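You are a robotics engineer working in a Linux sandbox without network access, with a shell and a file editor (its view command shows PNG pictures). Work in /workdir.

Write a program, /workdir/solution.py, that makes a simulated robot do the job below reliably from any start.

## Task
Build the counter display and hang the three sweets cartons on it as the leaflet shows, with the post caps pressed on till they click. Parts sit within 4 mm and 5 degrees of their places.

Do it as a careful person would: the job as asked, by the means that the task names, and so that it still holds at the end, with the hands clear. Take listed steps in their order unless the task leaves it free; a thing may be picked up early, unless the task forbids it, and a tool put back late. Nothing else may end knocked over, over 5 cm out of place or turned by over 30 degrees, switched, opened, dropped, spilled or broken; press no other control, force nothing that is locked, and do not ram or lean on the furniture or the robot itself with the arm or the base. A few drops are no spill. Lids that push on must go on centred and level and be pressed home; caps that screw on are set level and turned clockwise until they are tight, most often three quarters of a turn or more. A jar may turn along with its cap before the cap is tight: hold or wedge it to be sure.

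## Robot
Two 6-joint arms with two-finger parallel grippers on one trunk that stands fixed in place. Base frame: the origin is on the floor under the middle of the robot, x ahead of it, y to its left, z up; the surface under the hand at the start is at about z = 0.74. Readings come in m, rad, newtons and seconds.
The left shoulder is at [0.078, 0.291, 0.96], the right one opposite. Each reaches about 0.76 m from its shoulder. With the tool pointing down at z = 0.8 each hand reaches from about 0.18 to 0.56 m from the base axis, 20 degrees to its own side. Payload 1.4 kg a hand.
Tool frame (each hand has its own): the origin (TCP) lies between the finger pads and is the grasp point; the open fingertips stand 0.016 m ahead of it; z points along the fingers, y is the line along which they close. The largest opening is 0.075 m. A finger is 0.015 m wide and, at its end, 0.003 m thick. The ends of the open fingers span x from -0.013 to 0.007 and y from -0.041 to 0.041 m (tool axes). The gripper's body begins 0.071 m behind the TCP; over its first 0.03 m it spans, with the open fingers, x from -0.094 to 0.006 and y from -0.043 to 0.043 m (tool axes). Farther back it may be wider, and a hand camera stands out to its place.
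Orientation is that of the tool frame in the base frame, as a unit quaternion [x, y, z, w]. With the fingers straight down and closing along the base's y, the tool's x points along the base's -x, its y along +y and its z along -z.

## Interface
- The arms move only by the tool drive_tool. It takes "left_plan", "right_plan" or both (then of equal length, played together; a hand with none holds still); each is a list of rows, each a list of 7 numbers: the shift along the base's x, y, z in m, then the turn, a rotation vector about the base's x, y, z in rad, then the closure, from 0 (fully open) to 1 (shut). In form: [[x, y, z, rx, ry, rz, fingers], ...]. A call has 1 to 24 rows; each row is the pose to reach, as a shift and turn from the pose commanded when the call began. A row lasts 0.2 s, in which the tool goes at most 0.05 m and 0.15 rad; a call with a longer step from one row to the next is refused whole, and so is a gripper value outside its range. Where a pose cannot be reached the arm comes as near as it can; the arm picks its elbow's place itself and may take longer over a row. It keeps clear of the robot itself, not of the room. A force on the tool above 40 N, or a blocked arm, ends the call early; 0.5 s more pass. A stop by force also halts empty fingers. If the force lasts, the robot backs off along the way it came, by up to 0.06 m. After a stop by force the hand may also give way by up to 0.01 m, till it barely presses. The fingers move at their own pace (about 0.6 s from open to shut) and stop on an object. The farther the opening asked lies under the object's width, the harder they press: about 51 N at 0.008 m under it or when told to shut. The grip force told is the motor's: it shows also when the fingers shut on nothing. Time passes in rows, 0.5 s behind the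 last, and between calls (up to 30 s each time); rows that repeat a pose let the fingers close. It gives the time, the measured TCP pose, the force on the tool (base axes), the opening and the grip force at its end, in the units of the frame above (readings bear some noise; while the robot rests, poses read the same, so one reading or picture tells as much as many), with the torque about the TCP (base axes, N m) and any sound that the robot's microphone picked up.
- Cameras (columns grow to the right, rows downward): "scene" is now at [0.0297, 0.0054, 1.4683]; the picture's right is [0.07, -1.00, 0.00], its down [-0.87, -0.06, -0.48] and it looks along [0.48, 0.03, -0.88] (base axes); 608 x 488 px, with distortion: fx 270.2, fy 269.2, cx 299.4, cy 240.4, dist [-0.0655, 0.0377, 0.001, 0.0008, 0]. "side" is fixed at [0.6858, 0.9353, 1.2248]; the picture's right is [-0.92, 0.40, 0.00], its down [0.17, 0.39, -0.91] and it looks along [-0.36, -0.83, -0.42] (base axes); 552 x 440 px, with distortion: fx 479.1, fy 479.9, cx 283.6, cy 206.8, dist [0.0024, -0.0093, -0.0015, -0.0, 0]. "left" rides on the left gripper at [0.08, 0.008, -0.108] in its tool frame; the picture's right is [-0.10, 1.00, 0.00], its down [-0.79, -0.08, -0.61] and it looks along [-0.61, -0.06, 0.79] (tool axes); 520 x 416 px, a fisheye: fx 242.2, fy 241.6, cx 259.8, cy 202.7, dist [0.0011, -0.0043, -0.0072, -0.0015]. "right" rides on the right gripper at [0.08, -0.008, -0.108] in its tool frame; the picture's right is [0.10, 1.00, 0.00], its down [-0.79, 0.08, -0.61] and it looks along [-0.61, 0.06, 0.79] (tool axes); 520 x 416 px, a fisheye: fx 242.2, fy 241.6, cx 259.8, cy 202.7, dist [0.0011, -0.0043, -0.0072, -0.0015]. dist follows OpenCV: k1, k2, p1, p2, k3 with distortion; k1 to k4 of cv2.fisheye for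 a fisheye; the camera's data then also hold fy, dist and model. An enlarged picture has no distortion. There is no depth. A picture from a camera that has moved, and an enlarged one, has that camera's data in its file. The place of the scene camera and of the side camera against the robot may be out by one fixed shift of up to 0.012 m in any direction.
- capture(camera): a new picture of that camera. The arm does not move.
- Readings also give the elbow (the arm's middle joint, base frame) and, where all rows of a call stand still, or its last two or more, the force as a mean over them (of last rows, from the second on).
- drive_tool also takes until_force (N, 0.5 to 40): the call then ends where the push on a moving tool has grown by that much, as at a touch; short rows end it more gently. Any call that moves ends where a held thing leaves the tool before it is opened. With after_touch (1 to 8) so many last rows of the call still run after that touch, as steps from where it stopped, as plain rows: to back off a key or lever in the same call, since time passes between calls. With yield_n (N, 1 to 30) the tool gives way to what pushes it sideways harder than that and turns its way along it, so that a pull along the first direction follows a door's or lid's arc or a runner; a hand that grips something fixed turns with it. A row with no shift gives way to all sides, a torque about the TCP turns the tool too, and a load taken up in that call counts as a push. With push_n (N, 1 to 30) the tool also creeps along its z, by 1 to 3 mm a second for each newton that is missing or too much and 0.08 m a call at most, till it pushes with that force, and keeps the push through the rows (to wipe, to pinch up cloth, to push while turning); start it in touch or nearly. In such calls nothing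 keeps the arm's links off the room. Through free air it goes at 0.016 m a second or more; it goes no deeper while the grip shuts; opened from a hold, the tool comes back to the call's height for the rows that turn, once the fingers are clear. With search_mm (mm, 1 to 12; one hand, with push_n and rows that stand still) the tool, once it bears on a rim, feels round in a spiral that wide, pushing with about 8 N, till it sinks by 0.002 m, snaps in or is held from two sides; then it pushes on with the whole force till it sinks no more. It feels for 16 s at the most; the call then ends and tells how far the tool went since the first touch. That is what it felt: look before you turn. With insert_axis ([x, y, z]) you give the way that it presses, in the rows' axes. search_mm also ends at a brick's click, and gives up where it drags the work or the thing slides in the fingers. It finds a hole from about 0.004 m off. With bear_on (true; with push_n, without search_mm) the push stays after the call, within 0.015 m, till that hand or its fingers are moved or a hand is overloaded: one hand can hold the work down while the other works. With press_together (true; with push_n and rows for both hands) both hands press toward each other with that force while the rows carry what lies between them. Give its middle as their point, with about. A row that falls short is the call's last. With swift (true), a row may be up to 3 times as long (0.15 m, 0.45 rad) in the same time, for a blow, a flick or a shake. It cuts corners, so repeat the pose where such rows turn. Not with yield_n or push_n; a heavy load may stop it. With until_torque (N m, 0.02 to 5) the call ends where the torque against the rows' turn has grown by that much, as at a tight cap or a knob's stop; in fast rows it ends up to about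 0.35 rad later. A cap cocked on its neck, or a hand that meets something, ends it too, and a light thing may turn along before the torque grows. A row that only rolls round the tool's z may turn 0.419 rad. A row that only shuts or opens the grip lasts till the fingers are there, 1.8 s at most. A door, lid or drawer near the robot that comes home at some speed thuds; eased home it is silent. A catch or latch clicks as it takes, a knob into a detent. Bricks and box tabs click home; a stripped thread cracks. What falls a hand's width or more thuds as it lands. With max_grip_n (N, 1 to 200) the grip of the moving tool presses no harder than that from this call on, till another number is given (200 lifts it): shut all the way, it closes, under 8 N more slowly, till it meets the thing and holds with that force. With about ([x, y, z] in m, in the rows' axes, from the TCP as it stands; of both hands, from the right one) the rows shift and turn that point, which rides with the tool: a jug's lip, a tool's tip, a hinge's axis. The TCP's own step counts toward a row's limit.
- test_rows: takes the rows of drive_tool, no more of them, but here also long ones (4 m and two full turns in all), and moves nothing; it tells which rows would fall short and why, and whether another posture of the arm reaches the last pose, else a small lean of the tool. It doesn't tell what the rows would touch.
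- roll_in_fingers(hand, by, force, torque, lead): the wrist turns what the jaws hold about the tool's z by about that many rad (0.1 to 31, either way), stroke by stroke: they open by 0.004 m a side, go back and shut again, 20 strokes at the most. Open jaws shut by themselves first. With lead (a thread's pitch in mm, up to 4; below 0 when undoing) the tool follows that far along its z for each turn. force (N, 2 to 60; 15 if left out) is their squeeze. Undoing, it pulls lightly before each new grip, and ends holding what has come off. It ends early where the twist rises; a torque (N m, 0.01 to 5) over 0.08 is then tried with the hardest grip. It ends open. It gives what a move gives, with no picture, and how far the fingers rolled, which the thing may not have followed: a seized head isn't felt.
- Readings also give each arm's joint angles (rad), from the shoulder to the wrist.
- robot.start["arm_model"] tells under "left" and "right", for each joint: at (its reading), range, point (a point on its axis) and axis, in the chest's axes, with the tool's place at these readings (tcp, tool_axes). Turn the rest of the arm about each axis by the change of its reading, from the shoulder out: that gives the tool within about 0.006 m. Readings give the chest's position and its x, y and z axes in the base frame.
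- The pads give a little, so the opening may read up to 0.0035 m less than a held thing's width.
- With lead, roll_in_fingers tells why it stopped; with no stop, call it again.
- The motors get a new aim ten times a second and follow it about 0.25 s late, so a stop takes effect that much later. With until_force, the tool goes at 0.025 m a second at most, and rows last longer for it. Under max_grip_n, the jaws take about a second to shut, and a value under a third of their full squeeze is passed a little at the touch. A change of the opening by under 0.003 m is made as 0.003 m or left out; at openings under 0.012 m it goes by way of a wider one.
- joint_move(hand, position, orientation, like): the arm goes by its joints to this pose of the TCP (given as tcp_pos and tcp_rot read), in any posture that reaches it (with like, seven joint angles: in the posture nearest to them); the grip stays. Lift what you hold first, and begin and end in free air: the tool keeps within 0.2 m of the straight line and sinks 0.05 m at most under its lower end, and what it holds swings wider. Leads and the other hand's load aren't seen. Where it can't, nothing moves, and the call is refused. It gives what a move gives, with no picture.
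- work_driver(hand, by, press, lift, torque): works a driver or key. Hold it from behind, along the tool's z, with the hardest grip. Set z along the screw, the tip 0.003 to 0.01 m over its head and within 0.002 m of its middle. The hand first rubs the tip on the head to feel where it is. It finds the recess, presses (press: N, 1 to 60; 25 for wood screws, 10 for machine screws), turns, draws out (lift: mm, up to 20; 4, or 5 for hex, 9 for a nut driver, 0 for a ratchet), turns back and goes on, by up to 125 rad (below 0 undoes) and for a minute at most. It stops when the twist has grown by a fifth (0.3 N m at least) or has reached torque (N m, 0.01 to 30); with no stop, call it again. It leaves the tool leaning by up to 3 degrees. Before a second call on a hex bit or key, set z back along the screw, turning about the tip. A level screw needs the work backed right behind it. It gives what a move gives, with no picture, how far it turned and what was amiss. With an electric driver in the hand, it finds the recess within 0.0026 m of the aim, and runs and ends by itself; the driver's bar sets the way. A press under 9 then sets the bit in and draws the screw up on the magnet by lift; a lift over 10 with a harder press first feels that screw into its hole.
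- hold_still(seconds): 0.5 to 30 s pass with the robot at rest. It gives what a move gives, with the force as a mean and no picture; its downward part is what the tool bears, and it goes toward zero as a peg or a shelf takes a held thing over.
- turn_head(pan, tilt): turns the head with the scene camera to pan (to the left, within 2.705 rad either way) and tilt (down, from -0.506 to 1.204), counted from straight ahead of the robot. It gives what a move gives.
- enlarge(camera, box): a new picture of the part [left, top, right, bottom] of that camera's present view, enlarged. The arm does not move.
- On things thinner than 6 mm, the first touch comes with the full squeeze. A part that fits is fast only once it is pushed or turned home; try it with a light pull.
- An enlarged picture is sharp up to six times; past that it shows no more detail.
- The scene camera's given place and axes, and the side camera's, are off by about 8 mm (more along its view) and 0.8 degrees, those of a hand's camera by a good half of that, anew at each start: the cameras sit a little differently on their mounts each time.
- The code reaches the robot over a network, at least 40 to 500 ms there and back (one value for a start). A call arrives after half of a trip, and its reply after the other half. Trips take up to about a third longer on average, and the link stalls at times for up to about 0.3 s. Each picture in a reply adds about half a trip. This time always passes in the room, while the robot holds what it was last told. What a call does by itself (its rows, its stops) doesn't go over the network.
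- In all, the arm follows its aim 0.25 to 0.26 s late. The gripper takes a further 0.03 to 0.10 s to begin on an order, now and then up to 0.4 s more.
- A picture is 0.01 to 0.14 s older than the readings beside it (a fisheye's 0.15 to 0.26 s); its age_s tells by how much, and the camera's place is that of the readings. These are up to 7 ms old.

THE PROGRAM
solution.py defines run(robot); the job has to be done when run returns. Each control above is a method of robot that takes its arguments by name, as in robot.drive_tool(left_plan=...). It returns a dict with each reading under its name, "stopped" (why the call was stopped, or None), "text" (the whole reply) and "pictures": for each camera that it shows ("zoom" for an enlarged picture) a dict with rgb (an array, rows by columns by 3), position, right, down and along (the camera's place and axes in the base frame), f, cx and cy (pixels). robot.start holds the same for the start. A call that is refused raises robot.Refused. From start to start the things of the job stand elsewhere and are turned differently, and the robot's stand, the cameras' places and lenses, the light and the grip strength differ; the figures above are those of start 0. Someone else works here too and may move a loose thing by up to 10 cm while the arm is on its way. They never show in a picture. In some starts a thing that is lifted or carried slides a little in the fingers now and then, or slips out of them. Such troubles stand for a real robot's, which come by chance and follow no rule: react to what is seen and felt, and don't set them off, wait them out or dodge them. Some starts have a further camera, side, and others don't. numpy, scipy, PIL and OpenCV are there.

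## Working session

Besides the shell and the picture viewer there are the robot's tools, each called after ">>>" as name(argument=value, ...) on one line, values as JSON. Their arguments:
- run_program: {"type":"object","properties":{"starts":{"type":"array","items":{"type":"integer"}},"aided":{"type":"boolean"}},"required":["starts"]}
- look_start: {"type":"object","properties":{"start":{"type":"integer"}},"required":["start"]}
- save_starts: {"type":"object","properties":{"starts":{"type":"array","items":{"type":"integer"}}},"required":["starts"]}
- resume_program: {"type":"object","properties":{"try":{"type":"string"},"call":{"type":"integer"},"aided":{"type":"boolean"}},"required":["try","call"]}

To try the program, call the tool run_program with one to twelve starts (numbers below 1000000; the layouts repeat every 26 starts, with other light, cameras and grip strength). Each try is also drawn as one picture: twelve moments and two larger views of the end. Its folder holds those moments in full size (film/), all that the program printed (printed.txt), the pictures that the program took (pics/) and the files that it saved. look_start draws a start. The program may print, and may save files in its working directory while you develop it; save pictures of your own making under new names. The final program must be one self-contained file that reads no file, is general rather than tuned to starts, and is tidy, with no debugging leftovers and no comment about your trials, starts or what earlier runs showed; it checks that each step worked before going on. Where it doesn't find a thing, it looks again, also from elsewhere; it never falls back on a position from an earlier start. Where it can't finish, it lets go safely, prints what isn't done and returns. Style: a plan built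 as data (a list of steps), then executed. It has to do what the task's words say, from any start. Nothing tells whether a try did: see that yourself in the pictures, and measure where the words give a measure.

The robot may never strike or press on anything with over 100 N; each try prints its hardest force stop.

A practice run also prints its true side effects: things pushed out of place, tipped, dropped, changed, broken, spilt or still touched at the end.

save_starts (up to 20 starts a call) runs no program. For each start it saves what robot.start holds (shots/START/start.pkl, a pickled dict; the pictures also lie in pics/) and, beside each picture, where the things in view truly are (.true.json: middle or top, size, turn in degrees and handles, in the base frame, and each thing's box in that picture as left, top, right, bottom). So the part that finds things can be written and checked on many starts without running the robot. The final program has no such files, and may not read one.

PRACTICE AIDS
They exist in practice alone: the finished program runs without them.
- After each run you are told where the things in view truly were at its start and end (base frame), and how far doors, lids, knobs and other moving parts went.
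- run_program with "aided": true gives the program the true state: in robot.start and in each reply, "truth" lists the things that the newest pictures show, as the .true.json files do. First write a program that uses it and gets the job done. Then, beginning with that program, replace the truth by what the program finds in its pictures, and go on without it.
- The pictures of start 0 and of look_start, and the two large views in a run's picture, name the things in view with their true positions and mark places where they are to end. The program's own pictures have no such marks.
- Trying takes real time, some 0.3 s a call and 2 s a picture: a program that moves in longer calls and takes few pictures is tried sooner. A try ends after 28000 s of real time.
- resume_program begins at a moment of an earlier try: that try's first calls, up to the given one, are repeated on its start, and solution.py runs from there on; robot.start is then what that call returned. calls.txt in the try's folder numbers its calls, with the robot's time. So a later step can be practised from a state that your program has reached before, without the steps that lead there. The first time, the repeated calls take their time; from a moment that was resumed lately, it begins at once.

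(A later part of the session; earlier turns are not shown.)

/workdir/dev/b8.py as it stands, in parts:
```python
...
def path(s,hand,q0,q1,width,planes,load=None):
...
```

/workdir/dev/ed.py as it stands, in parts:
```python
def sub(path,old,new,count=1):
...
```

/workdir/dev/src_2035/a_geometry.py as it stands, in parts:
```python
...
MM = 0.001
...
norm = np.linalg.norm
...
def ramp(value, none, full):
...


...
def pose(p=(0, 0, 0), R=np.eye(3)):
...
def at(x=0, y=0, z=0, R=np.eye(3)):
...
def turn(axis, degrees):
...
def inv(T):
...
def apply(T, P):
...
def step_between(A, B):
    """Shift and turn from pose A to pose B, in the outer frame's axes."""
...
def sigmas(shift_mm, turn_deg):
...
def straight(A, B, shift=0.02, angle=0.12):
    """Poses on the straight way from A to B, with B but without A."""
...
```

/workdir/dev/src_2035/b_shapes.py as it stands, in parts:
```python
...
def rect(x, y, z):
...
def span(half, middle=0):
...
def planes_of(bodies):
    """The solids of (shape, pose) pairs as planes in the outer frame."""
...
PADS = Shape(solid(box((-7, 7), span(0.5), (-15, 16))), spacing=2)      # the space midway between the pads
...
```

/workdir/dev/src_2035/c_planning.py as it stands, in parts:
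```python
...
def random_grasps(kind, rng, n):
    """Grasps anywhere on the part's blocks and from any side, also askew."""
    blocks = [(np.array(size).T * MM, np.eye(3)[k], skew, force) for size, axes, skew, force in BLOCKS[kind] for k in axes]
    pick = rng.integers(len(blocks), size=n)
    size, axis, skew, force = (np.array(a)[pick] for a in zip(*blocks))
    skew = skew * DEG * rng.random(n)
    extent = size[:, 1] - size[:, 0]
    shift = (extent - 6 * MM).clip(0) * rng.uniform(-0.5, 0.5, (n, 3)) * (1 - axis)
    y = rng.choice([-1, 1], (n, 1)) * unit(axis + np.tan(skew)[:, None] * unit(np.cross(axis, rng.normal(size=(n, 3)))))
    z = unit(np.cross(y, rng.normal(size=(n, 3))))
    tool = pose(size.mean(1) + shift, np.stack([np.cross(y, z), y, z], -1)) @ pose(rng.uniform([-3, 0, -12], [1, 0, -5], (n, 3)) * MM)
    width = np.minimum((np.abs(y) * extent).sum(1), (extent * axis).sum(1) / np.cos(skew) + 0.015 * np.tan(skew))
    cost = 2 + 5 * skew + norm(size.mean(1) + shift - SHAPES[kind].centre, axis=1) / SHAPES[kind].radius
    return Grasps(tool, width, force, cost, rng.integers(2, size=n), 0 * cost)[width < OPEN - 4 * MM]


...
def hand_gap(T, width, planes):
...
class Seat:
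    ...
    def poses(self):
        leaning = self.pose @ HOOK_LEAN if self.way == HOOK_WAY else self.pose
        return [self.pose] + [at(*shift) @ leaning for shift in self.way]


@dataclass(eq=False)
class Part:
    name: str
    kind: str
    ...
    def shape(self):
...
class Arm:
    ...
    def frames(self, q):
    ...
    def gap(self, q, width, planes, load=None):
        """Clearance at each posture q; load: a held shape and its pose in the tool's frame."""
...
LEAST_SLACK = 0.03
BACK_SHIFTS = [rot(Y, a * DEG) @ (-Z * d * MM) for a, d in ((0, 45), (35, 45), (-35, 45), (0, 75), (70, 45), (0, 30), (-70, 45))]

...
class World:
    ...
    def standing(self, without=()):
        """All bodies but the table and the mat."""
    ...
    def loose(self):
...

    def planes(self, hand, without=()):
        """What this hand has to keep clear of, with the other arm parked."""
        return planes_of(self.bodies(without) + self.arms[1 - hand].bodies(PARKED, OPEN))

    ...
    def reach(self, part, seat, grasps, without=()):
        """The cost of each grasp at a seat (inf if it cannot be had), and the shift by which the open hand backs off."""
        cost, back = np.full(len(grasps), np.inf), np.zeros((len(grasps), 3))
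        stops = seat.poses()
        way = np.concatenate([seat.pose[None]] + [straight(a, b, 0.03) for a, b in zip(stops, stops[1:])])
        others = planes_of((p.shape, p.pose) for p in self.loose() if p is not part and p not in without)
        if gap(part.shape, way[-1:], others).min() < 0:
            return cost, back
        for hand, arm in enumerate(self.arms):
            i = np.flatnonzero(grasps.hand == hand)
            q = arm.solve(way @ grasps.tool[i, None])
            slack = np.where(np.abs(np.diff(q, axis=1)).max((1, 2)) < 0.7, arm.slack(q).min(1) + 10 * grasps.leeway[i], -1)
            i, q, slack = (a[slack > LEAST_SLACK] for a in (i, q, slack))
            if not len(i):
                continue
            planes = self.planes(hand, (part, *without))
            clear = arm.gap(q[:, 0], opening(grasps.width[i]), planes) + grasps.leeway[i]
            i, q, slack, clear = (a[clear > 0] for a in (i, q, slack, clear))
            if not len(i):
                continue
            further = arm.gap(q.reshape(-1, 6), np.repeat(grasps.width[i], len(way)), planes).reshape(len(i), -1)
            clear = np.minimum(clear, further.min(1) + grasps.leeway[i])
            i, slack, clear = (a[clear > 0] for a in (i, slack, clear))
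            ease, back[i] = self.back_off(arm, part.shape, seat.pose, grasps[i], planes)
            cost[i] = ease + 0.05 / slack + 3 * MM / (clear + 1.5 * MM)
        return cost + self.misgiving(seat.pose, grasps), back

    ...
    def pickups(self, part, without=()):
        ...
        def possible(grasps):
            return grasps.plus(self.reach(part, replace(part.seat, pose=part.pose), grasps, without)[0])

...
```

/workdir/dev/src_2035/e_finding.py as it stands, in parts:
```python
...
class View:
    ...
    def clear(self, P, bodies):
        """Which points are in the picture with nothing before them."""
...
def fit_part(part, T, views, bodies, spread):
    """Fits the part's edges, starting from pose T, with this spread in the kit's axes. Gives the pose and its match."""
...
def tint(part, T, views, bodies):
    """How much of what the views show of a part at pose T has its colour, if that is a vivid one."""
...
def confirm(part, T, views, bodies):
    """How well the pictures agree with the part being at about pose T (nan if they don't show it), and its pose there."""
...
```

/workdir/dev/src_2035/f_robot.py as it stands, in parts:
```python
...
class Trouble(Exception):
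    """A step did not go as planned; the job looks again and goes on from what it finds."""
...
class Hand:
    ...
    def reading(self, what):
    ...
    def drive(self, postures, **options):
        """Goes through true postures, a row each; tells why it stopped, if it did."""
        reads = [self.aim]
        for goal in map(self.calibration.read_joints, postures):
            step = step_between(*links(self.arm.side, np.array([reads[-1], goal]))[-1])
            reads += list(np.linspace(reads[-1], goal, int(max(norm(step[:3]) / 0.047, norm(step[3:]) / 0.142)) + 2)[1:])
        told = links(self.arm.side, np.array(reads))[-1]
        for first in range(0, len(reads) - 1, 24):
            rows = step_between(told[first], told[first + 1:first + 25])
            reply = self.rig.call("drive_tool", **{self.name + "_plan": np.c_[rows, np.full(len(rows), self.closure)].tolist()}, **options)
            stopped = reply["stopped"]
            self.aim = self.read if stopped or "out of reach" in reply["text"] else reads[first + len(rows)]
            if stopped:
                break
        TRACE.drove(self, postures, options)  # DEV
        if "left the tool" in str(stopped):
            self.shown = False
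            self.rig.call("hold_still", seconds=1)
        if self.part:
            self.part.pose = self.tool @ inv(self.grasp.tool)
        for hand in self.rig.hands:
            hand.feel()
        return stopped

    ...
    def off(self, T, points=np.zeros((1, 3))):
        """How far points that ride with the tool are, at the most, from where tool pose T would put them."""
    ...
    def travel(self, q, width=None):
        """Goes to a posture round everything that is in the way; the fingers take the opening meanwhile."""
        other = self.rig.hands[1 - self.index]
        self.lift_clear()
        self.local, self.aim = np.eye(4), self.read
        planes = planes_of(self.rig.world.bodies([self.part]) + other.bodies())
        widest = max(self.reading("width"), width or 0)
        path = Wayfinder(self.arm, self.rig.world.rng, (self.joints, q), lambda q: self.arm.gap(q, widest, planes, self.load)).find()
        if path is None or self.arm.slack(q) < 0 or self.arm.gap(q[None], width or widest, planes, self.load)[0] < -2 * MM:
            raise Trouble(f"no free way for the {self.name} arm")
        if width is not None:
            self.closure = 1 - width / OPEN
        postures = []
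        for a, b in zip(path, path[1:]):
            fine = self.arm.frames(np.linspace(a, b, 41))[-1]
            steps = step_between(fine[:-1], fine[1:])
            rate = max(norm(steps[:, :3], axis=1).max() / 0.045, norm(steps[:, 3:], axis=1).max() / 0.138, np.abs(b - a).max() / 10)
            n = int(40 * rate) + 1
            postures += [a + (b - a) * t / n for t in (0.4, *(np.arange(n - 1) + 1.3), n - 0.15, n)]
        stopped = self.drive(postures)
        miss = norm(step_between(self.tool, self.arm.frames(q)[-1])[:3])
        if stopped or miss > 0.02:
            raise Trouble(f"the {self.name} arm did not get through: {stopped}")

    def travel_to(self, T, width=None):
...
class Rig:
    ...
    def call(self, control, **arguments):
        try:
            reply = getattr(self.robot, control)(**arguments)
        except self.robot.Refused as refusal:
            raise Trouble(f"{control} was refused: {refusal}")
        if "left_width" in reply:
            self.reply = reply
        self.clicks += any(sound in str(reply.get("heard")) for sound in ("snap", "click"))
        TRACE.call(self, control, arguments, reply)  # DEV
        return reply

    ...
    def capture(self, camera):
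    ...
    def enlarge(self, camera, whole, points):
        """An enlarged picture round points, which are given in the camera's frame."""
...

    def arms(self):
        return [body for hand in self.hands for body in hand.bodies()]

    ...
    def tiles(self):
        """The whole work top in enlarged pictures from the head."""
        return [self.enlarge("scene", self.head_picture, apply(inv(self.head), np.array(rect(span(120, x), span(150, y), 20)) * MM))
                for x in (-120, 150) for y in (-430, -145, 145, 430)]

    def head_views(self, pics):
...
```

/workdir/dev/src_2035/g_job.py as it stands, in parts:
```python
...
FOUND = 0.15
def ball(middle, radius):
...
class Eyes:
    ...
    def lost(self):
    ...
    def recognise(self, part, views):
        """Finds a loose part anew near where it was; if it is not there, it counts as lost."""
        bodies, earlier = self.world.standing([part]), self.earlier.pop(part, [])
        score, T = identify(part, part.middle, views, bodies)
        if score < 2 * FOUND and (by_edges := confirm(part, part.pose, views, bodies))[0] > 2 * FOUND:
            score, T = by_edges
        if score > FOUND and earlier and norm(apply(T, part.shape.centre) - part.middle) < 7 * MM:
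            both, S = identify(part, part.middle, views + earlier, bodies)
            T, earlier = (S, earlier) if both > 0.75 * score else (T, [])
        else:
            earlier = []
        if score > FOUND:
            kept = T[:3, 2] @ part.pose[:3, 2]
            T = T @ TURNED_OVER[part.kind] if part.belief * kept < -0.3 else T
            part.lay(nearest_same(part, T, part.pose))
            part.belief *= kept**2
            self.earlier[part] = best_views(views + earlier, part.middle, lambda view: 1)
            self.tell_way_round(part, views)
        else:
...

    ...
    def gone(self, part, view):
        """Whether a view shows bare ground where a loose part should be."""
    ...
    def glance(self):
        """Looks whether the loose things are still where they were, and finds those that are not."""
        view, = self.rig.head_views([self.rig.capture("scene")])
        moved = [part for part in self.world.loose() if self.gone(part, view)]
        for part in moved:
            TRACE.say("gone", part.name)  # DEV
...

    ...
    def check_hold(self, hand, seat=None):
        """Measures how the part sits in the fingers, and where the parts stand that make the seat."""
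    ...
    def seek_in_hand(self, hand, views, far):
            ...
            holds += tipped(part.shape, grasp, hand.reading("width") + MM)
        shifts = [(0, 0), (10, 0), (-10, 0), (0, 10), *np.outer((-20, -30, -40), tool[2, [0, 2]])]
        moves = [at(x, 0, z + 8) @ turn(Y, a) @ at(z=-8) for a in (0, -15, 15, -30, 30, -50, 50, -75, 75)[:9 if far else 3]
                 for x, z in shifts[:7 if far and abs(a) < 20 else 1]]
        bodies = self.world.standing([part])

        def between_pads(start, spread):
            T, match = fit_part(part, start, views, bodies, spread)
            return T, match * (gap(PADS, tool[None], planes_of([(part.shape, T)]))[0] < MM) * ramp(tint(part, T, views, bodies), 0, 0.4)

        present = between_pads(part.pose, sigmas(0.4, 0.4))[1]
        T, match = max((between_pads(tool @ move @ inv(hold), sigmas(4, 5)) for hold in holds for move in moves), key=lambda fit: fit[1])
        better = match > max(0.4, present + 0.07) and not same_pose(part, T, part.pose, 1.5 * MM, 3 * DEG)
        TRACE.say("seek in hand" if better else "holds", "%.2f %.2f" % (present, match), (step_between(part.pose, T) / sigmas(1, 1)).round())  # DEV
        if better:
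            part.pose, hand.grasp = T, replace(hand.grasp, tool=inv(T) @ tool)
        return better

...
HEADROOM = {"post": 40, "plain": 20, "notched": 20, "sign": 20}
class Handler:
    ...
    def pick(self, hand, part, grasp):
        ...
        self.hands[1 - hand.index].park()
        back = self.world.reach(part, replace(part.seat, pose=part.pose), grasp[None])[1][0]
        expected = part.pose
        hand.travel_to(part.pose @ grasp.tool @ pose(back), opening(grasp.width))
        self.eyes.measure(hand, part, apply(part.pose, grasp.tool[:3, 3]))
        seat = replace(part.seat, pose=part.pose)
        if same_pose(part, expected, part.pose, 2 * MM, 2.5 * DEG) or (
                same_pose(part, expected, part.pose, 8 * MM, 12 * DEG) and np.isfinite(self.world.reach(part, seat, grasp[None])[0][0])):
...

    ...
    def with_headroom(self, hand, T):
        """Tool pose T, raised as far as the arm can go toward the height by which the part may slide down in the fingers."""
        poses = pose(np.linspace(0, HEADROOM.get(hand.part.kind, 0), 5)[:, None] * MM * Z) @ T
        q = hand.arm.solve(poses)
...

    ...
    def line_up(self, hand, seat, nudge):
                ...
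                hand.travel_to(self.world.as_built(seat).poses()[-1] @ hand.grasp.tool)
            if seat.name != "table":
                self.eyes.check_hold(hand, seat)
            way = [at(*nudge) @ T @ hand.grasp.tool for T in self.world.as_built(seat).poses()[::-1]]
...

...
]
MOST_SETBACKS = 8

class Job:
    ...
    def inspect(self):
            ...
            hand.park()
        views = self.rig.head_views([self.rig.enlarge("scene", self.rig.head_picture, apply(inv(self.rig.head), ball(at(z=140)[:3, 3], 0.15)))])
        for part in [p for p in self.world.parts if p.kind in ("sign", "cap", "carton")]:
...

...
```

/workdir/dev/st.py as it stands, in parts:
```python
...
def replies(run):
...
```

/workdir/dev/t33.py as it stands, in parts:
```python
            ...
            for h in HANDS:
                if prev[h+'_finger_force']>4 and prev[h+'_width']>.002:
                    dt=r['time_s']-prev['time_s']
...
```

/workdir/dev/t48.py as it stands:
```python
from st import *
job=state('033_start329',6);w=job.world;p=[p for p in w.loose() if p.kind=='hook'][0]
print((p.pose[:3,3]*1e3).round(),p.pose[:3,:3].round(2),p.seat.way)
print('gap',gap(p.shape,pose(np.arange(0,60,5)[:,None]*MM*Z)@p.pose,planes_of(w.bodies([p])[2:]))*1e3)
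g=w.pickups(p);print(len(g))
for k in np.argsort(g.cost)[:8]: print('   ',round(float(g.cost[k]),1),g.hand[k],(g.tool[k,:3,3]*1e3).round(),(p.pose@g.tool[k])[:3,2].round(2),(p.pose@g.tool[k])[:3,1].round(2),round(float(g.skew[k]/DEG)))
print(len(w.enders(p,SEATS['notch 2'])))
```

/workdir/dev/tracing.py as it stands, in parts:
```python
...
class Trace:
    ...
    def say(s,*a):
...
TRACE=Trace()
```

```bash
cd /workdir && PYTHONPATH=dev python3 - <<'E'
from ed import sub
# A
sub('src/g_job.py','''        """Finds a loose part anew near where it was; if it is not there, it counts as lost."""
        bodies, earlier = self.world.standing([part]), self.earlier.pop(part, [])
''','''        """Finds a loose part anew near where it was. If the views show that place and it is not there, it counts as lost."""
        bodies = self.world.standing([part])
        if all(view.clear(apply(part.pose, part.shape.points), bodies).mean() < 0.25 for view in views):
            TRACE.say("out of sight", part.name)  # DEV
            return
        earlier = self.earlier.pop(part, [])
''')
# B
sub('src/g_job.py','''        view, = self.rig.head_views([self.rig.capture("scene")])
        moved = [part for part in self.world.loose() if self.gone(part, view)]
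''','''        def shows_edges(part):
            views = self.rig.head_views([self.rig.close_up(ball(part.middle, part.shape.radius))])
            return confirm(part, part.pose, views, self.world.standing([part]))[0] > 2 * FOUND

        view, = self.rig.head_views([self.rig.capture("scene")])
        moved = [part for part in self.world.loose() if self.gone(part, view) and not shows_edges(part)]
''')
sub('src/g_job.py','''self.rig.enlarge("scene", self.rig.head_picture, apply(inv(self.rig.head), ball(at(z=140)[:3, 3], 0.15)))])''','''self.rig.close_up(ball(0.14 * Z, 0.15))])''')
sub('src/f_robot.py','''        return [self.enlarge("scene", self.head_picture, apply(inv(self.head), np.array(rect(span(120, x), span(150, y), 20)) * MM))
                for x in (-120, 150) for y in (-430, -145, 145, 430)]
''','''        return [self.close_up(np.array(rect(span(120, x), span(150, y), 20)) * MM) for x in (-120, 150) for y in (-430, -145, 145, 430)]
''')
sub('src/f_robot.py','''    def arms(self):
''','''    def close_up(self, points):
        return self.enlarge("scene", self.head_picture, apply(inv(self.head), points))

    def arms(self):
''')
# C
sub('src/c_planning.py','''        return [self.pose] + [at(*shift) @ leaning for shift in self.way]
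''','''        return [self.pose] + [at(*shift) @ leaning for shift in self.way]

    def stations(self, step):
        stops = self.poses()
        return np.concatenate([self.pose[None]] + [straight(a, b, step) for a, b in zip(stops, stops[1:])])
''')
sub('src/c_planning.py','''        stops = seat.poses()
        way = np.concatenate([seat.pose[None]] + [straight(a, b, 0.03) for a, b in zip(stops, stops[1:])])
''','''        way = seat.stations(0.03)
''')
sub('src/c_planning.py','''    def planes(self, hand, without=()):
''','''    def exit(self, part):
        """The seat that a part is in, as the part lies. One that has got under something is drawn out before it is lifted."""
        seat, planes = replace(part.seat, pose=part.pose), planes_of(self.standing([part]))
        pulls = [replace(seat, way=((x, y, 2), (x, y, 35))) for x, y in PULLS if seat.name == "table"]
        return next((s for s in [seat, *pulls] if (clear := gap(part.shape, s.stations(0.005), planes)).min() > min(clear[0], MM) - 1.5 * MM), seat)

    def planes(self, hand, without=()):
''')
sub('src/c_planning.py','''BACK_SHIFTS = ''','''PULLS = [(x * d, y * d) for d in (15, 35, 70, 120) for x, y in ((-1, 0), (1, 0), (0, 1), (0, -1))]
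BACK_SHIFTS = ''')
sub('src/c_planning.py','''self.reach(part, replace(part.seat, pose=part.pose), grasps, without)[0])''','''self.reach(part, self.exit(part), grasps, without)[0])''')
sub('src/g_job.py','''        back = self.world.reach(part, replace(part.seat, pose=part.pose), grasp[None])[1][0]
        expected''','''        back = self.world.reach(part, self.world.exit(part), grasp[None])[1][0]
        expected''')
sub('src/g_job.py','''        seat = replace(part.seat, pose=part.pose)
''','''        seat = self.world.exit(part)
''')
sub('src/c_planning.py','''    tool = pose(size.mean(1) + shift, np.stack([np.cross(y, z), y, z], -1)) @ pose(rng.uniform([-3, 0, -12], [1, 0, -5], (n, 3)) * MM)
''','''    back = rng.uniform([-3, 0, -15], [1, 0, -5], (n, 3))
    tool = pose(size.mean(1) + shift, np.stack([np.cross(y, z), y, z], -1)) @ pose(back * MM)
''')
sub('src/c_planning.py','''    cost = 2 + 5 * skew + norm(''','''    cost = 2 + 5 * skew + 4 * ramp(back[:, 2], -12, -15) + norm(''')
# D
sub('src/g_job.py','''        shifts = [(0, 0), (10, 0), (-10, 0), (0, 10), *np.outer((-20, -30, -40), tool[2, [0, 2]])]
        moves = [at(x, 0, z + 8) @ turn(Y, a) @ at(z=-8) for a in (0, -15, 15, -30, 30, -50, 50, -75, 75)[:9 if far else 3]
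                 for x, z in shifts[:7 if far and abs(a) < 20 else 1]]
        bodies = self.world.standing([part])

        def between_pads(start, spread):
            T, match = fit_part(part, start, views, bodies, spread)
            return T, match * (gap(PADS, tool[None], planes_of([(part.shape, T)]))[0] < MM) * ramp(tint(part, T, views, bodies), 0, 0.4)

        present = between_pads(part.pose, sigmas(0.4, 0.4))[1]
        T, match = max((between_pads(tool @ move @ inv(hold), sigmas(4, 5)) for hold in holds for move in moves), key=lambda fit: fit[1])
''','''        shifts = [*itertools.product((0, 10, -10), (0, 10, 22, 34, 46)), *np.outer((-20, -30, -40), tool[2, [0, 2]])]
        moves = np.array([at(x, 0, z + 8) @ turn(Y, a) @ at(z=-8) for a in (0, -15, 15, -30, 30, -50, 50, -75, 75)[:9 if far else 3]
                          for x, z in shifts[:None if far and abs(a) < 20 else 1]])
        holds = np.concatenate([hold @ inv(moves) for hold in holds])
        holds = holds[(gap(PADS, holds, part.shape.planes) < 6 * MM) & (hand_gap(holds, hand.reading("width"), part.shape.planes) > -8 * MM)]
        bodies = self.world.standing([part])

        def between_pads(hold, spread):
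            T, match = fit_part(part, tool @ inv(hold), views, bodies, spread)
            return T, match * (gap(PADS, (inv(T) @ tool)[None], part.shape.planes)[0] < MM) * ramp(tint(part, T, views, bodies), 0, 0.4)

        T, present = between_pads(grasp, sigmas(0.4, 0.4))
        T, match = max([(T, present)] + [between_pads(hold, sigmas(4, 5)) for hold in holds], key=lambda fit: fit[1])
''')
sub('src/g_job.py','''            part.pose, hand.grasp = T, replace(hand.grasp, tool=inv(T) @ tool)
        return better''','''            part.pose, hand.grasp = T, replace(hand.grasp, tool=inv(T) @ tool, width=np.array(hand.reading("width") + MM))
        return better''')
# E
sub('src/g_job.py','''            if seat.name != "table":
                self.eyes.check_hold(hand, seat)''','''            if seat.name != "table" or hand.baffled:
                self.eyes.check_hold(hand, seat)''')
sub('src/g_job.py','''np.linspace(0, HEADROOM.get(hand.part.kind, 0), 5)''','''np.linspace(0, 60 if hand.baffled else HEADROOM.get(hand.part.kind, 0), 5)''')
# F
sub('src/f_robot.py','''        stopped = self.drive(postures)
        miss = norm(step_between(self.tool, self.arm.frames(q)[-1])[:3])
        if stopped or miss > 0.02:
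            raise Trouble(f"the {self.name} arm did not get through: {stopped}")
''','''        stopped, T = self.drive(postures), self.arm.frames(q)[-1]
        if not stopped and self.off(T) > 0.01:
            self.rig.call("hold_still", seconds=1.5)
        if stopped or self.off(T) > 0.02:
            raise Trouble(f"the {self.name} arm did not get through: {stopped or 'it fell short'}")
''')
sub('src/f_robot.py','''        if "left the tool" in str(stopped):
            self.shown = False
''','''        if "left the tool" in str(stopped) or self.part and self.reading("finger_force") < 3:
            self.shown = False
''')
sub('src/g_job.py','MOST_SETBACKS = 8','MOST_SETBACKS = 14')
E
grep -n "def inv" -A8 src/a_geometry.py | head -14; cd dev; OMP_NUM_THREADS=1 python3 t48.py; python3 - <<'E'
from st import *
import glob,os
lo=[]
for d in glob.glob('/workdir/runs/033*'):
    hold={'left':0,'right':0}
    for n,c,a,r,p in replies(os.path.basename(d)):
        for h in hold:
            if h+'_plan' in a and 'left_width' in r:
                if a[h+'_plan'][-1][6]==1 and r[h+'_width']>.0012: lo.append((r[h+'_finger_force'],r[h+'_width'],d[-3:],n))
print(len(lo),sorted(lo)[:12])
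E
```

```text
59:def inv(T):
60-    R = np.swapaxes(T[..., :3, :3], -1, -2)
61-    return pose(-(R @ T[..., :3, 3:])[..., 0], R)
62-
63-
64-def apply(T, P):
65-    P = np.asarray(P, float)
66-    shift = T[..., :3, 3] if P.ndim == 1 else T[..., None, :3, 3]
67-    return P @ np.swapaxes(T[..., :3, :3], -1, -2) + shift
[ 42. -50.  16.] [[ 0.01  0.51  0.86]
 [-0.    0.86 -0.51]
 [-1.    0.    0.01]] ((0, 0, 35),)
gap [-0.144  0.705  0.678  0.652  0.625 -2.003 -2.514 -2.487 -2.879 -2.852 -2.825 -2.798]
0
131
1636 [(0.0, 0.0163, '328', 168), (0.1, 0.0042, '335', 502), (0.1, 0.012, '331', 414), (0.1, 0.0402, '335', 738), (0.2, 0.0036, '335', 252), (0.2, 0.0351, '333', 556), (0.6, 0.0094, '332', 477), (6.9, 0.0334, '334', 536), (7.0, 0.0334, '334', 533), (7.0, 0.0514, '331', 35), (7.2, 0.0334, '334', 534), (7.2, 0.0334, '334', 535)]
```

```bash
cd /workdir; ls src dev | head -120; wc -l src/*.py; diff -r dev/src_2035 src | grep -v "^Only" | wc -l
```

```text
dev:
006_start3.pkl
006_start9.pkl
__pycache__
b10.py
b3.py
b4.py
b5.py
b6.py
b7.py
b8.py
b9.py
bench0.py
bench1.py
bench2.py
bench3.py
built_021.py
cal.py
cams3.pkl
capdata.py
capflip.py
capset.py
capstat.py
crop.py
draw.py
drops.txt
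ed.py
ex.py
f0.py
f1.py
f2.py
f3.py
f4.py
firstfit.py
h1.py
h2.py
hookset.py
j0.py
j1.py
j2.py
j3.py
j4.py
k0.py
k1.py
k2.py
k3.py
kin.py
lk.py
m.py
main_dev.py
main_drop.py
main_resume.py
mdl.py
mem.py
p0.py
p1.py
p2.py
p3.py
postslide.py
raw.py
rb.py
resume.txt
show.py
src_1030
src_1210
src_1420
src_1640
src_1830
src_2030
src_2035
st.py
sum.sh
t0.py
t1.py
t10.py
t11.py
t12.py
t13.py
t14.py
t15.py
t16.py
t17.py
t2.py
t20.py
t21.py
t22.py
t23.py
t24.py
t25.py
t26.py
t27.py
t28.py
t29.py
t3.py
t30.py
t31.py
t32.py
t33.py
t34.py
t35.py
t36.py
t37.py
t4.py
t40.py
t41.py
t42.py
t43.py
t44.py
t45.py
t46.py
t47.py
t48.py
t49.py
t5.py
t6.py
t7.py
t8.py
t9.py
tr.sh
tracing.py
   147 src/a_geometry.py
   251 src/b_shapes.py
   794 src/c_planning.py
   234 src/d_vision.py
   494 src/e_finding.py
   357 src/f_robot.py
   752 src/g_job.py
  3029 total
134
```

```bash
cd /workdir; diff -u -r dev/src_2035 src -x __pycache__ | cut -c1-170 | head -330
```

```text
diff -u -r -x __pycache__ dev/src_2035/c_planning.py src/c_planning.py
--- dev/src_2035/c_planning.py	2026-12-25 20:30:39.543980659 +0000
+++ src/c_planning.py	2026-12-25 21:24:38.924339653 +0000
@@ -124,9 +124,10 @@
     shift = (extent - 6 * MM).clip(0) * rng.uniform(-0.5, 0.5, (n, 3)) * (1 - axis)
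     y = rng.choice([-1, 1], (n, 1)) * unit(axis + np.tan(skew)[:, None] * unit(np.cross(axis, rng.normal(size=(n, 3)))))
     z = unit(np.cross(y, rng.normal(size=(n, 3))))
-    tool = pose(size.mean(1) + shift, np.stack([np.cross(y, z), y, z], -1)) @ pose(rng.uniform([-3, 0, -12], [1, 0, -5], (n, 3)) * MM)
+    back = rng.uniform([-3, 0, -15], [1, 0, -5], (n, 3))
+    tool = pose(size.mean(1) + shift, np.stack([np.cross(y, z), y, z], -1)) @ pose(back * MM)
     width = np.minimum((np.abs(y) * extent).sum(1), (extent * axis).sum(1) / np.cos(skew) + 0.015 * np.tan(skew))
-    cost = 2 + 5 * skew + norm(size.mean(1) + shift - SHAPES[kind].centre, axis=1) / SHAPES[kind].radius
+    cost = 2 + 5 * skew + 4 * ramp(back[:, 2], -12, -15) + norm(size.mean(1) + shift - SHAPES[kind].centre, axis=1) / SHAPES[kind].radius
     return Grasps(tool, width, force, cost, rng.integers(2, size=n), 0 * cost)[width < OPEN - 4 * MM]
 
 
@@ -191,6 +192,10 @@
         leaning = self.pose @ HOOK_LEAN if self.way == HOOK_WAY else self.pose
         return [self.pose] + [at(*shift) @ leaning for shift in self.way]
 
+    def stations(self, step):
+        stops = self.poses()
+        return np.concatenate([self.pose[None]] + [straight(a, b, step) for a, b in zip(stops, stops[1:])])
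+
 
 @dataclass(eq=False)
 class Part:
@@ -332,6 +337,7 @@
 
 REGRASP = 3.0
 LEAST_SLACK = 0.03
+PULLS = [(x * d, y * d) for d in (15, 35, 70, 120) for x, y in ((-1, 0), (1, 0), (0, 1), (0, -1))]
 BACK_SHIFTS = [rot(Y, a * DEG) @ (-Z * d * MM) for a, d in ((0, 45), (35, 45), (-35, 45), (0, 75), (70, 45), (0, 30), (-70, 45))]
 
 
@@ -410,6 +416,12 @@
         shift, angle = (6, 15) if roughly else (3.5, 4.5)
         return same_pose(part, self.as_built(part.seat).pose, part.pose, shift * MM, angle * DEG)
 
+    def exit(self, part):
+        """The seat that a part is in, as the part lies. One that has got under something is drawn out before it is lifted."""
+        seat, planes = replace(part.seat, pose=part.pose), planes_of(self.standing([part]))
+        pulls = [replace(seat, way=((x, y, 2), (x, y, 35))) for x, y in PULLS if seat.name == "table"]
+        return next((s for s in [seat, *pulls] if (clear := gap(part.shape, s.stations(0.005), planes)).min() > min(clear[0], MM) - 1.5 * MM), seat)
+
     def planes(self, hand, without=()):
         """What this hand has to keep clear of, with the other arm parked."""
         return planes_of(self.bodies(without) + self.arms[1 - hand].bodies(PARKED, OPEN))
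@@ -424,8 +436,7 @@
     def reach(self, part, seat, grasps, without=()):
         """The cost of each grasp at a seat (inf if it cannot be had), and the shift by which the open hand backs off."""
         cost, back = np.full(len(grasps), np.inf), np.zeros((len(grasps), 3))
-        stops = seat.poses()
-        way = np.concatenate([seat.pose[None]] + [straight(a, b, 0.03) for a, b in zip(stops, stops[1:])])
+        way = seat.stations(0.03)
         others = planes_of((p.shape, p.pose) for p in self.loose() if p is not part and p not in without)
         if gap(part.shape, way[-1:], others).min() < 0:
             return cost, back
@@ -477,7 +488,7 @@
     def pickups(self, part, without=()):
         """The grasps with which a part can be taken from where it is. Odd ones are sought where the usual ones are few."""
         def possible(grasps):
-            return grasps.plus(self.reach(part, replace(part.seat, pose=part.pose), grasps, without)[0])
+            return grasps.plus(self.reach(part, self.exit(part), grasps, without)[0])
 
         found = possible(self.grasps[part.kind])
         if len(found) < 8 and part.seat.name == "table":
diff -u -r -x __pycache__ dev/src_2035/f_robot.py src/f_robot.py
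--- dev/src_2035/f_robot.py	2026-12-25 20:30:39.543161218 +0000
+++ src/f_robot.py	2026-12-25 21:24:38.927780255 +0000
@@ -65,7 +65,7 @@
             if stopped:
                 break
         TRACE.drove(self, postures, options)  # DEV
-        if "left the tool" in str(stopped):
+        if "left the tool" in str(stopped) or self.part and self.reading("finger_force") < 3:
             self.shown = False
             self.rig.call("hold_still", seconds=1)
         if self.part:
@@ -147,10 +147,11 @@
             rate = max(norm(steps[:, :3], axis=1).max() / 0.045, norm(steps[:, 3:], axis=1).max() / 0.138, np.abs(b - a).max() / 10)
             n = int(40 * rate) + 1
             postures += [a + (b - a) * t / n for t in (0.4, *(np.arange(n - 1) + 1.3), n - 0.15, n)]
-        stopped = self.drive(postures)
-        miss = norm(step_between(self.tool, self.arm.frames(q)[-1])[:3])
-        if stopped or miss > 0.02:
-            raise Trouble(f"the {self.name} arm did not get through: {stopped}")
+        stopped, T = self.drive(postures), self.arm.frames(q)[-1]
+        if not stopped and self.off(T) > 0.01:
+            self.rig.call("hold_still", seconds=1.5)
+        if stopped or self.off(T) > 0.02:
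+            raise Trouble(f"the {self.name} arm did not get through: {stopped or 'it fell short'}")
 
     def travel_to(self, T, width=None):
         self.travel(self.arm.solve(T), width)
@@ -254,6 +255,9 @@
         box = np.r_[middle - half, middle + half].astype(int).tolist()
         return Picture(self.call("enlarge", camera=camera, box=box)["pictures"]["zoom"])
 
+    def close_up(self, points):
+        return self.enlarge("scene", self.head_picture, apply(inv(self.head), points))
+
     def arms(self):
         return [body for hand in self.hands for body in hand.bodies()]
 
@@ -281,8 +285,7 @@
 
     def tiles(self):
         """The whole work top in enlarged pictures from the head."""
-        return [self.enlarge("scene", self.head_picture, apply(inv(self.head), np.array(rect(span(120, x), span(150, y), 20)) * MM))
-                for x in (-120, 150) for y in (-430, -145, 145, 430)]
+        return [self.close_up(np.array(rect(span(120, x), span(150, y), 20)) * MM) for x in (-120, 150) for y in (-430, -145, 145, 430)]
 
     def head_views(self, pics):
         return [View(pic, self.head, self.arms(), self.mat["scene"]) for pic in pics]
diff -u -r -x __pycache__ dev/src_2035/g_job.py src/g_job.py
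--- dev/src_2035/g_job.py	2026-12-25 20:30:39.543797939 +0000
+++ src/g_job.py	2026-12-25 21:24:38.928142285 +0000
@@ -103,8 +103,12 @@
         return hunches
 
     def recognise(self, part, views):
-        """Finds a loose part anew near where it was; if it is not there, it counts as lost."""
-        bodies, earlier = self.world.standing([part]), self.earlier.pop(part, [])
+        """Finds a loose part anew near where it was. If the views show that place and it is not there, it counts as lost."""
+        bodies = self.world.standing([part])
+        if all(view.clear(apply(part.pose, part.shape.points), bodies).mean() < 0.25 for view in views):
+            TRACE.say("out of sight", part.name)  # DEV
+            return
+        earlier = self.earlier.pop(part, [])
         score, T = identify(part, part.middle, views, bodies)
         if score < 2 * FOUND and (by_edges := confirm(part, part.pose, views, bodies))[0] > 2 * FOUND:
             score, T = by_edges
@@ -148,8 +152,12 @@
 
     def glance(self):
         """Looks whether the loose things are still where they were, and finds those that are not."""
+        def shows_edges(part):
+            views = self.rig.head_views([self.rig.close_up(ball(part.middle, part.shape.radius))])
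+            return confirm(part, part.pose, views, self.world.standing([part]))[0] > 2 * FOUND
+
         view, = self.rig.head_views([self.rig.capture("scene")])
-        moved = [part for part in self.world.loose() if self.gone(part, view)]
+        moved = [part for part in self.world.loose() if self.gone(part, view) and not shows_edges(part)]
         for part in moved:
             TRACE.say("gone", part.name)  # DEV
             part.lose()
@@ -234,21 +242,23 @@
         holds = [grasp, pose(grasp[:3, 3], flat @ grasp[:3, :3])][:1 + (hand.grasp.skew > 4 * DEG)]
         if hand.reading("width") < hand.grasp.width - 4 * MM:
             holds += tipped(part.shape, grasp, hand.reading("width") + MM)
-        shifts = [(0, 0), (10, 0), (-10, 0), (0, 10), *np.outer((-20, -30, -40), tool[2, [0, 2]])]
-        moves = [at(x, 0, z + 8) @ turn(Y, a) @ at(z=-8) for a in (0, -15, 15, -30, 30, -50, 50, -75, 75)[:9 if far else 3]
-                 for x, z in shifts[:7 if far and abs(a) < 20 else 1]]
+        shifts = [*itertools.product((0, 10, -10), (0, 10, 22, 34, 46)), *np.outer((-20, -30, -40), tool[2, [0, 2]])]
+        moves = np.array([at(x, 0, z + 8) @ turn(Y, a) @ at(z=-8) for a in (0, -15, 15, -30, 30, -50, 50, -75, 75)[:9 if far else 3]
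+                          for x, z in shifts[:None if far and abs(a) < 20 else 1]])
+        holds = np.concatenate([hold @ inv(moves) for hold in holds])
+        holds = holds[(gap(PADS, holds, part.shape.planes) < 6 * MM) & (hand_gap(holds, hand.reading("width"), part.shape.planes) > -8 * MM)]
         bodies = self.world.standing([part])
 
-        def between_pads(start, spread):
-            T, match = fit_part(part, start, views, bodies, spread)
-            return T, match * (gap(PADS, tool[None], planes_of([(part.shape, T)]))[0] < MM) * ramp(tint(part, T, views, bodies), 0, 0.4)
+        def between_pads(hold, spread):
+            T, match = fit_part(part, tool @ inv(hold), views, bodies, spread)
+            return T, match * (gap(PADS, (inv(T) @ tool)[None], part.shape.planes)[0] < MM) * ramp(tint(part, T, views, bodies), 0, 0.4)
 
-        present = between_pads(part.pose, sigmas(0.4, 0.4))[1]
-        T, match = max((between_pads(tool @ move @ inv(hold), sigmas(4, 5)) for hold in holds for move in moves), key=lambda fit: fit[1])
+        T, present = between_pads(grasp, sigmas(0.4, 0.4))
+        T, match = max([(T, present)] + [between_pads(hold, sigmas(4, 5)) for hold in holds], key=lambda fit: fit[1])
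         better = match > max(0.4, present + 0.07) and not same_pose(part, T, part.pose, 1.5 * MM, 3 * DEG)
         TRACE.say("seek in hand" if better else "holds", "%.2f %.2f" % (present, match), (step_between(part.pose, T) / sigmas(1, 1)).round())  # DEV
         if better:
-            part.pose, hand.grasp = T, replace(hand.grasp, tool=inv(T) @ tool)
+            part.pose, hand.grasp = T, replace(hand.grasp, tool=inv(T) @ tool, width=np.array(hand.reading("width") + MM))
         return better
 
     def present(self, hand):
@@ -318,11 +328,11 @@
     def pick(self, hand, part, grasp):
         """Takes a part out of its seat, unless a close look shows that it lies otherwise than the grasp needs."""
         self.hands[1 - hand.index].park()
-        back = self.world.reach(part, replace(part.seat, pose=part.pose), grasp[None])[1][0]
+        back = self.world.reach(part, self.world.exit(part), grasp[None])[1][0]
         expected = part.pose
         hand.travel_to(part.pose @ grasp.tool @ pose(back), opening(grasp.width))
         self.eyes.measure(hand, part, apply(part.pose, grasp.tool[:3, 3]))
-        seat = replace(part.seat, pose=part.pose)
+        seat = self.world.exit(part)
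         if same_pose(part, expected, part.pose, 2 * MM, 2.5 * DEG) or (
                 same_pose(part, expected, part.pose, 8 * MM, 12 * DEG) and np.isfinite(self.world.reach(part, seat, grasp[None])[0][0])):
             self.close_in(hand, part, grasp, back)
@@ -339,7 +349,7 @@
 
     def with_headroom(self, hand, T):
         """Tool pose T, raised as far as the arm can go toward the height by which the part may slide down in the fingers."""
-        poses = pose(np.linspace(0, HEADROOM.get(hand.part.kind, 0), 5)[:, None] * MM * Z) @ T
+        poses = pose(np.linspace(0, 60 if hand.baffled else HEADROOM.get(hand.part.kind, 0), 5)[:, None] * MM * Z) @ T
         q = hand.arm.solve(poses)
         clear = hand.arm.gap(q, hand.grasp.width, self.world.planes(hand.index, [hand.part]), hand.load)
         easy = (hand.arm.slack(q) > 2 * LEAST_SLACK) & (clear > min(clear[0] - MM, 0.01))
@@ -367,7 +377,7 @@
         for _ in range(4):
             if self.eyes.present(hand):
                 hand.travel_to(self.world.as_built(seat).poses()[-1] @ hand.grasp.tool)
-            if seat.name != "table":
+            if seat.name != "table" or hand.baffled:
                 self.eyes.check_hold(hand, seat)
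             way = [at(*nudge) @ T @ hand.grasp.tool for T in self.world.as_built(seat).poses()[::-1]]
             if hand.arm.slack(hand.arm.solve(np.array(way))).min() < -0.015:
@@ -569,7 +579,7 @@
     Step("the yellow carton onto the middle hook", "carton", "peg 1", "yellow"),
     Step("the pink carton onto the right hook", "carton", "peg 2", "pink"),
 ]
-MOST_SETBACKS = 8
+MOST_SETBACKS = 14
 
 
 class Job:
@@ -680,7 +690,7 @@
         """Looks the finished display over from the head. The parts that rest on all the others tell for them."""
         for hand in self.hands:
             hand.park()
-        views = self.rig.head_views([self.rig.enlarge("scene", self.rig.head_picture, apply(inv(self.rig.head), ball(at(z=140)[:3, 3], 0.15)))])
+        views = self.rig.head_views([self.rig.close_up(ball(0.14 * Z, 0.15))])
         for part in [p for p in self.world.parts if p.kind in ("sign", "cap", "carton")]:
             score = confirm(part, part.pose, views, self.world.standing([part]))[0]
             TRACE.found(self, part)  # DEV
```

```bash
cd /workdir/dev; cat t48.py | head -60; (OMP_NUM_THREADS=1 timeout 900 python3 bench2.py $(seq 0 12) > /tmp/b2a.txt 2>&1 &) ; (OMP_NUM_THREADS=1 timeout 900 python3 bench2.py $(seq 13 25) > /tmp/b2b.txt 2>&1 &); sleep 1; echo started
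```

```text
from st import *
job=state('033_start329',6);w=job.world;p=[p for p in w.loose() if p.kind=='hook'][0]
print((p.pose[:3,3]*1e3).round(),p.pose[:3,:3].round(2),p.seat.way)
print('gap',gap(p.shape,pose(np.arange(0,60,5)[:,None]*MM*Z)@p.pose,planes_of(w.bodies([p])[2:]))*1e3)
g=w.pickups(p);print(len(g))
for k in np.argsort(g.cost)[:8]: print('   ',round(float(g.cost[k]),1),g.hand[k],(g.tool[k,:3,3]*1e3).round(),(p.pose@g.tool[k])[:3,2].round(2),(p.pose@g.tool[k])[:3,1].round(2),round(float(g.skew[k]/DEG)))
print(len(w.enders(p,SEATS['notch 2'])))
started
```

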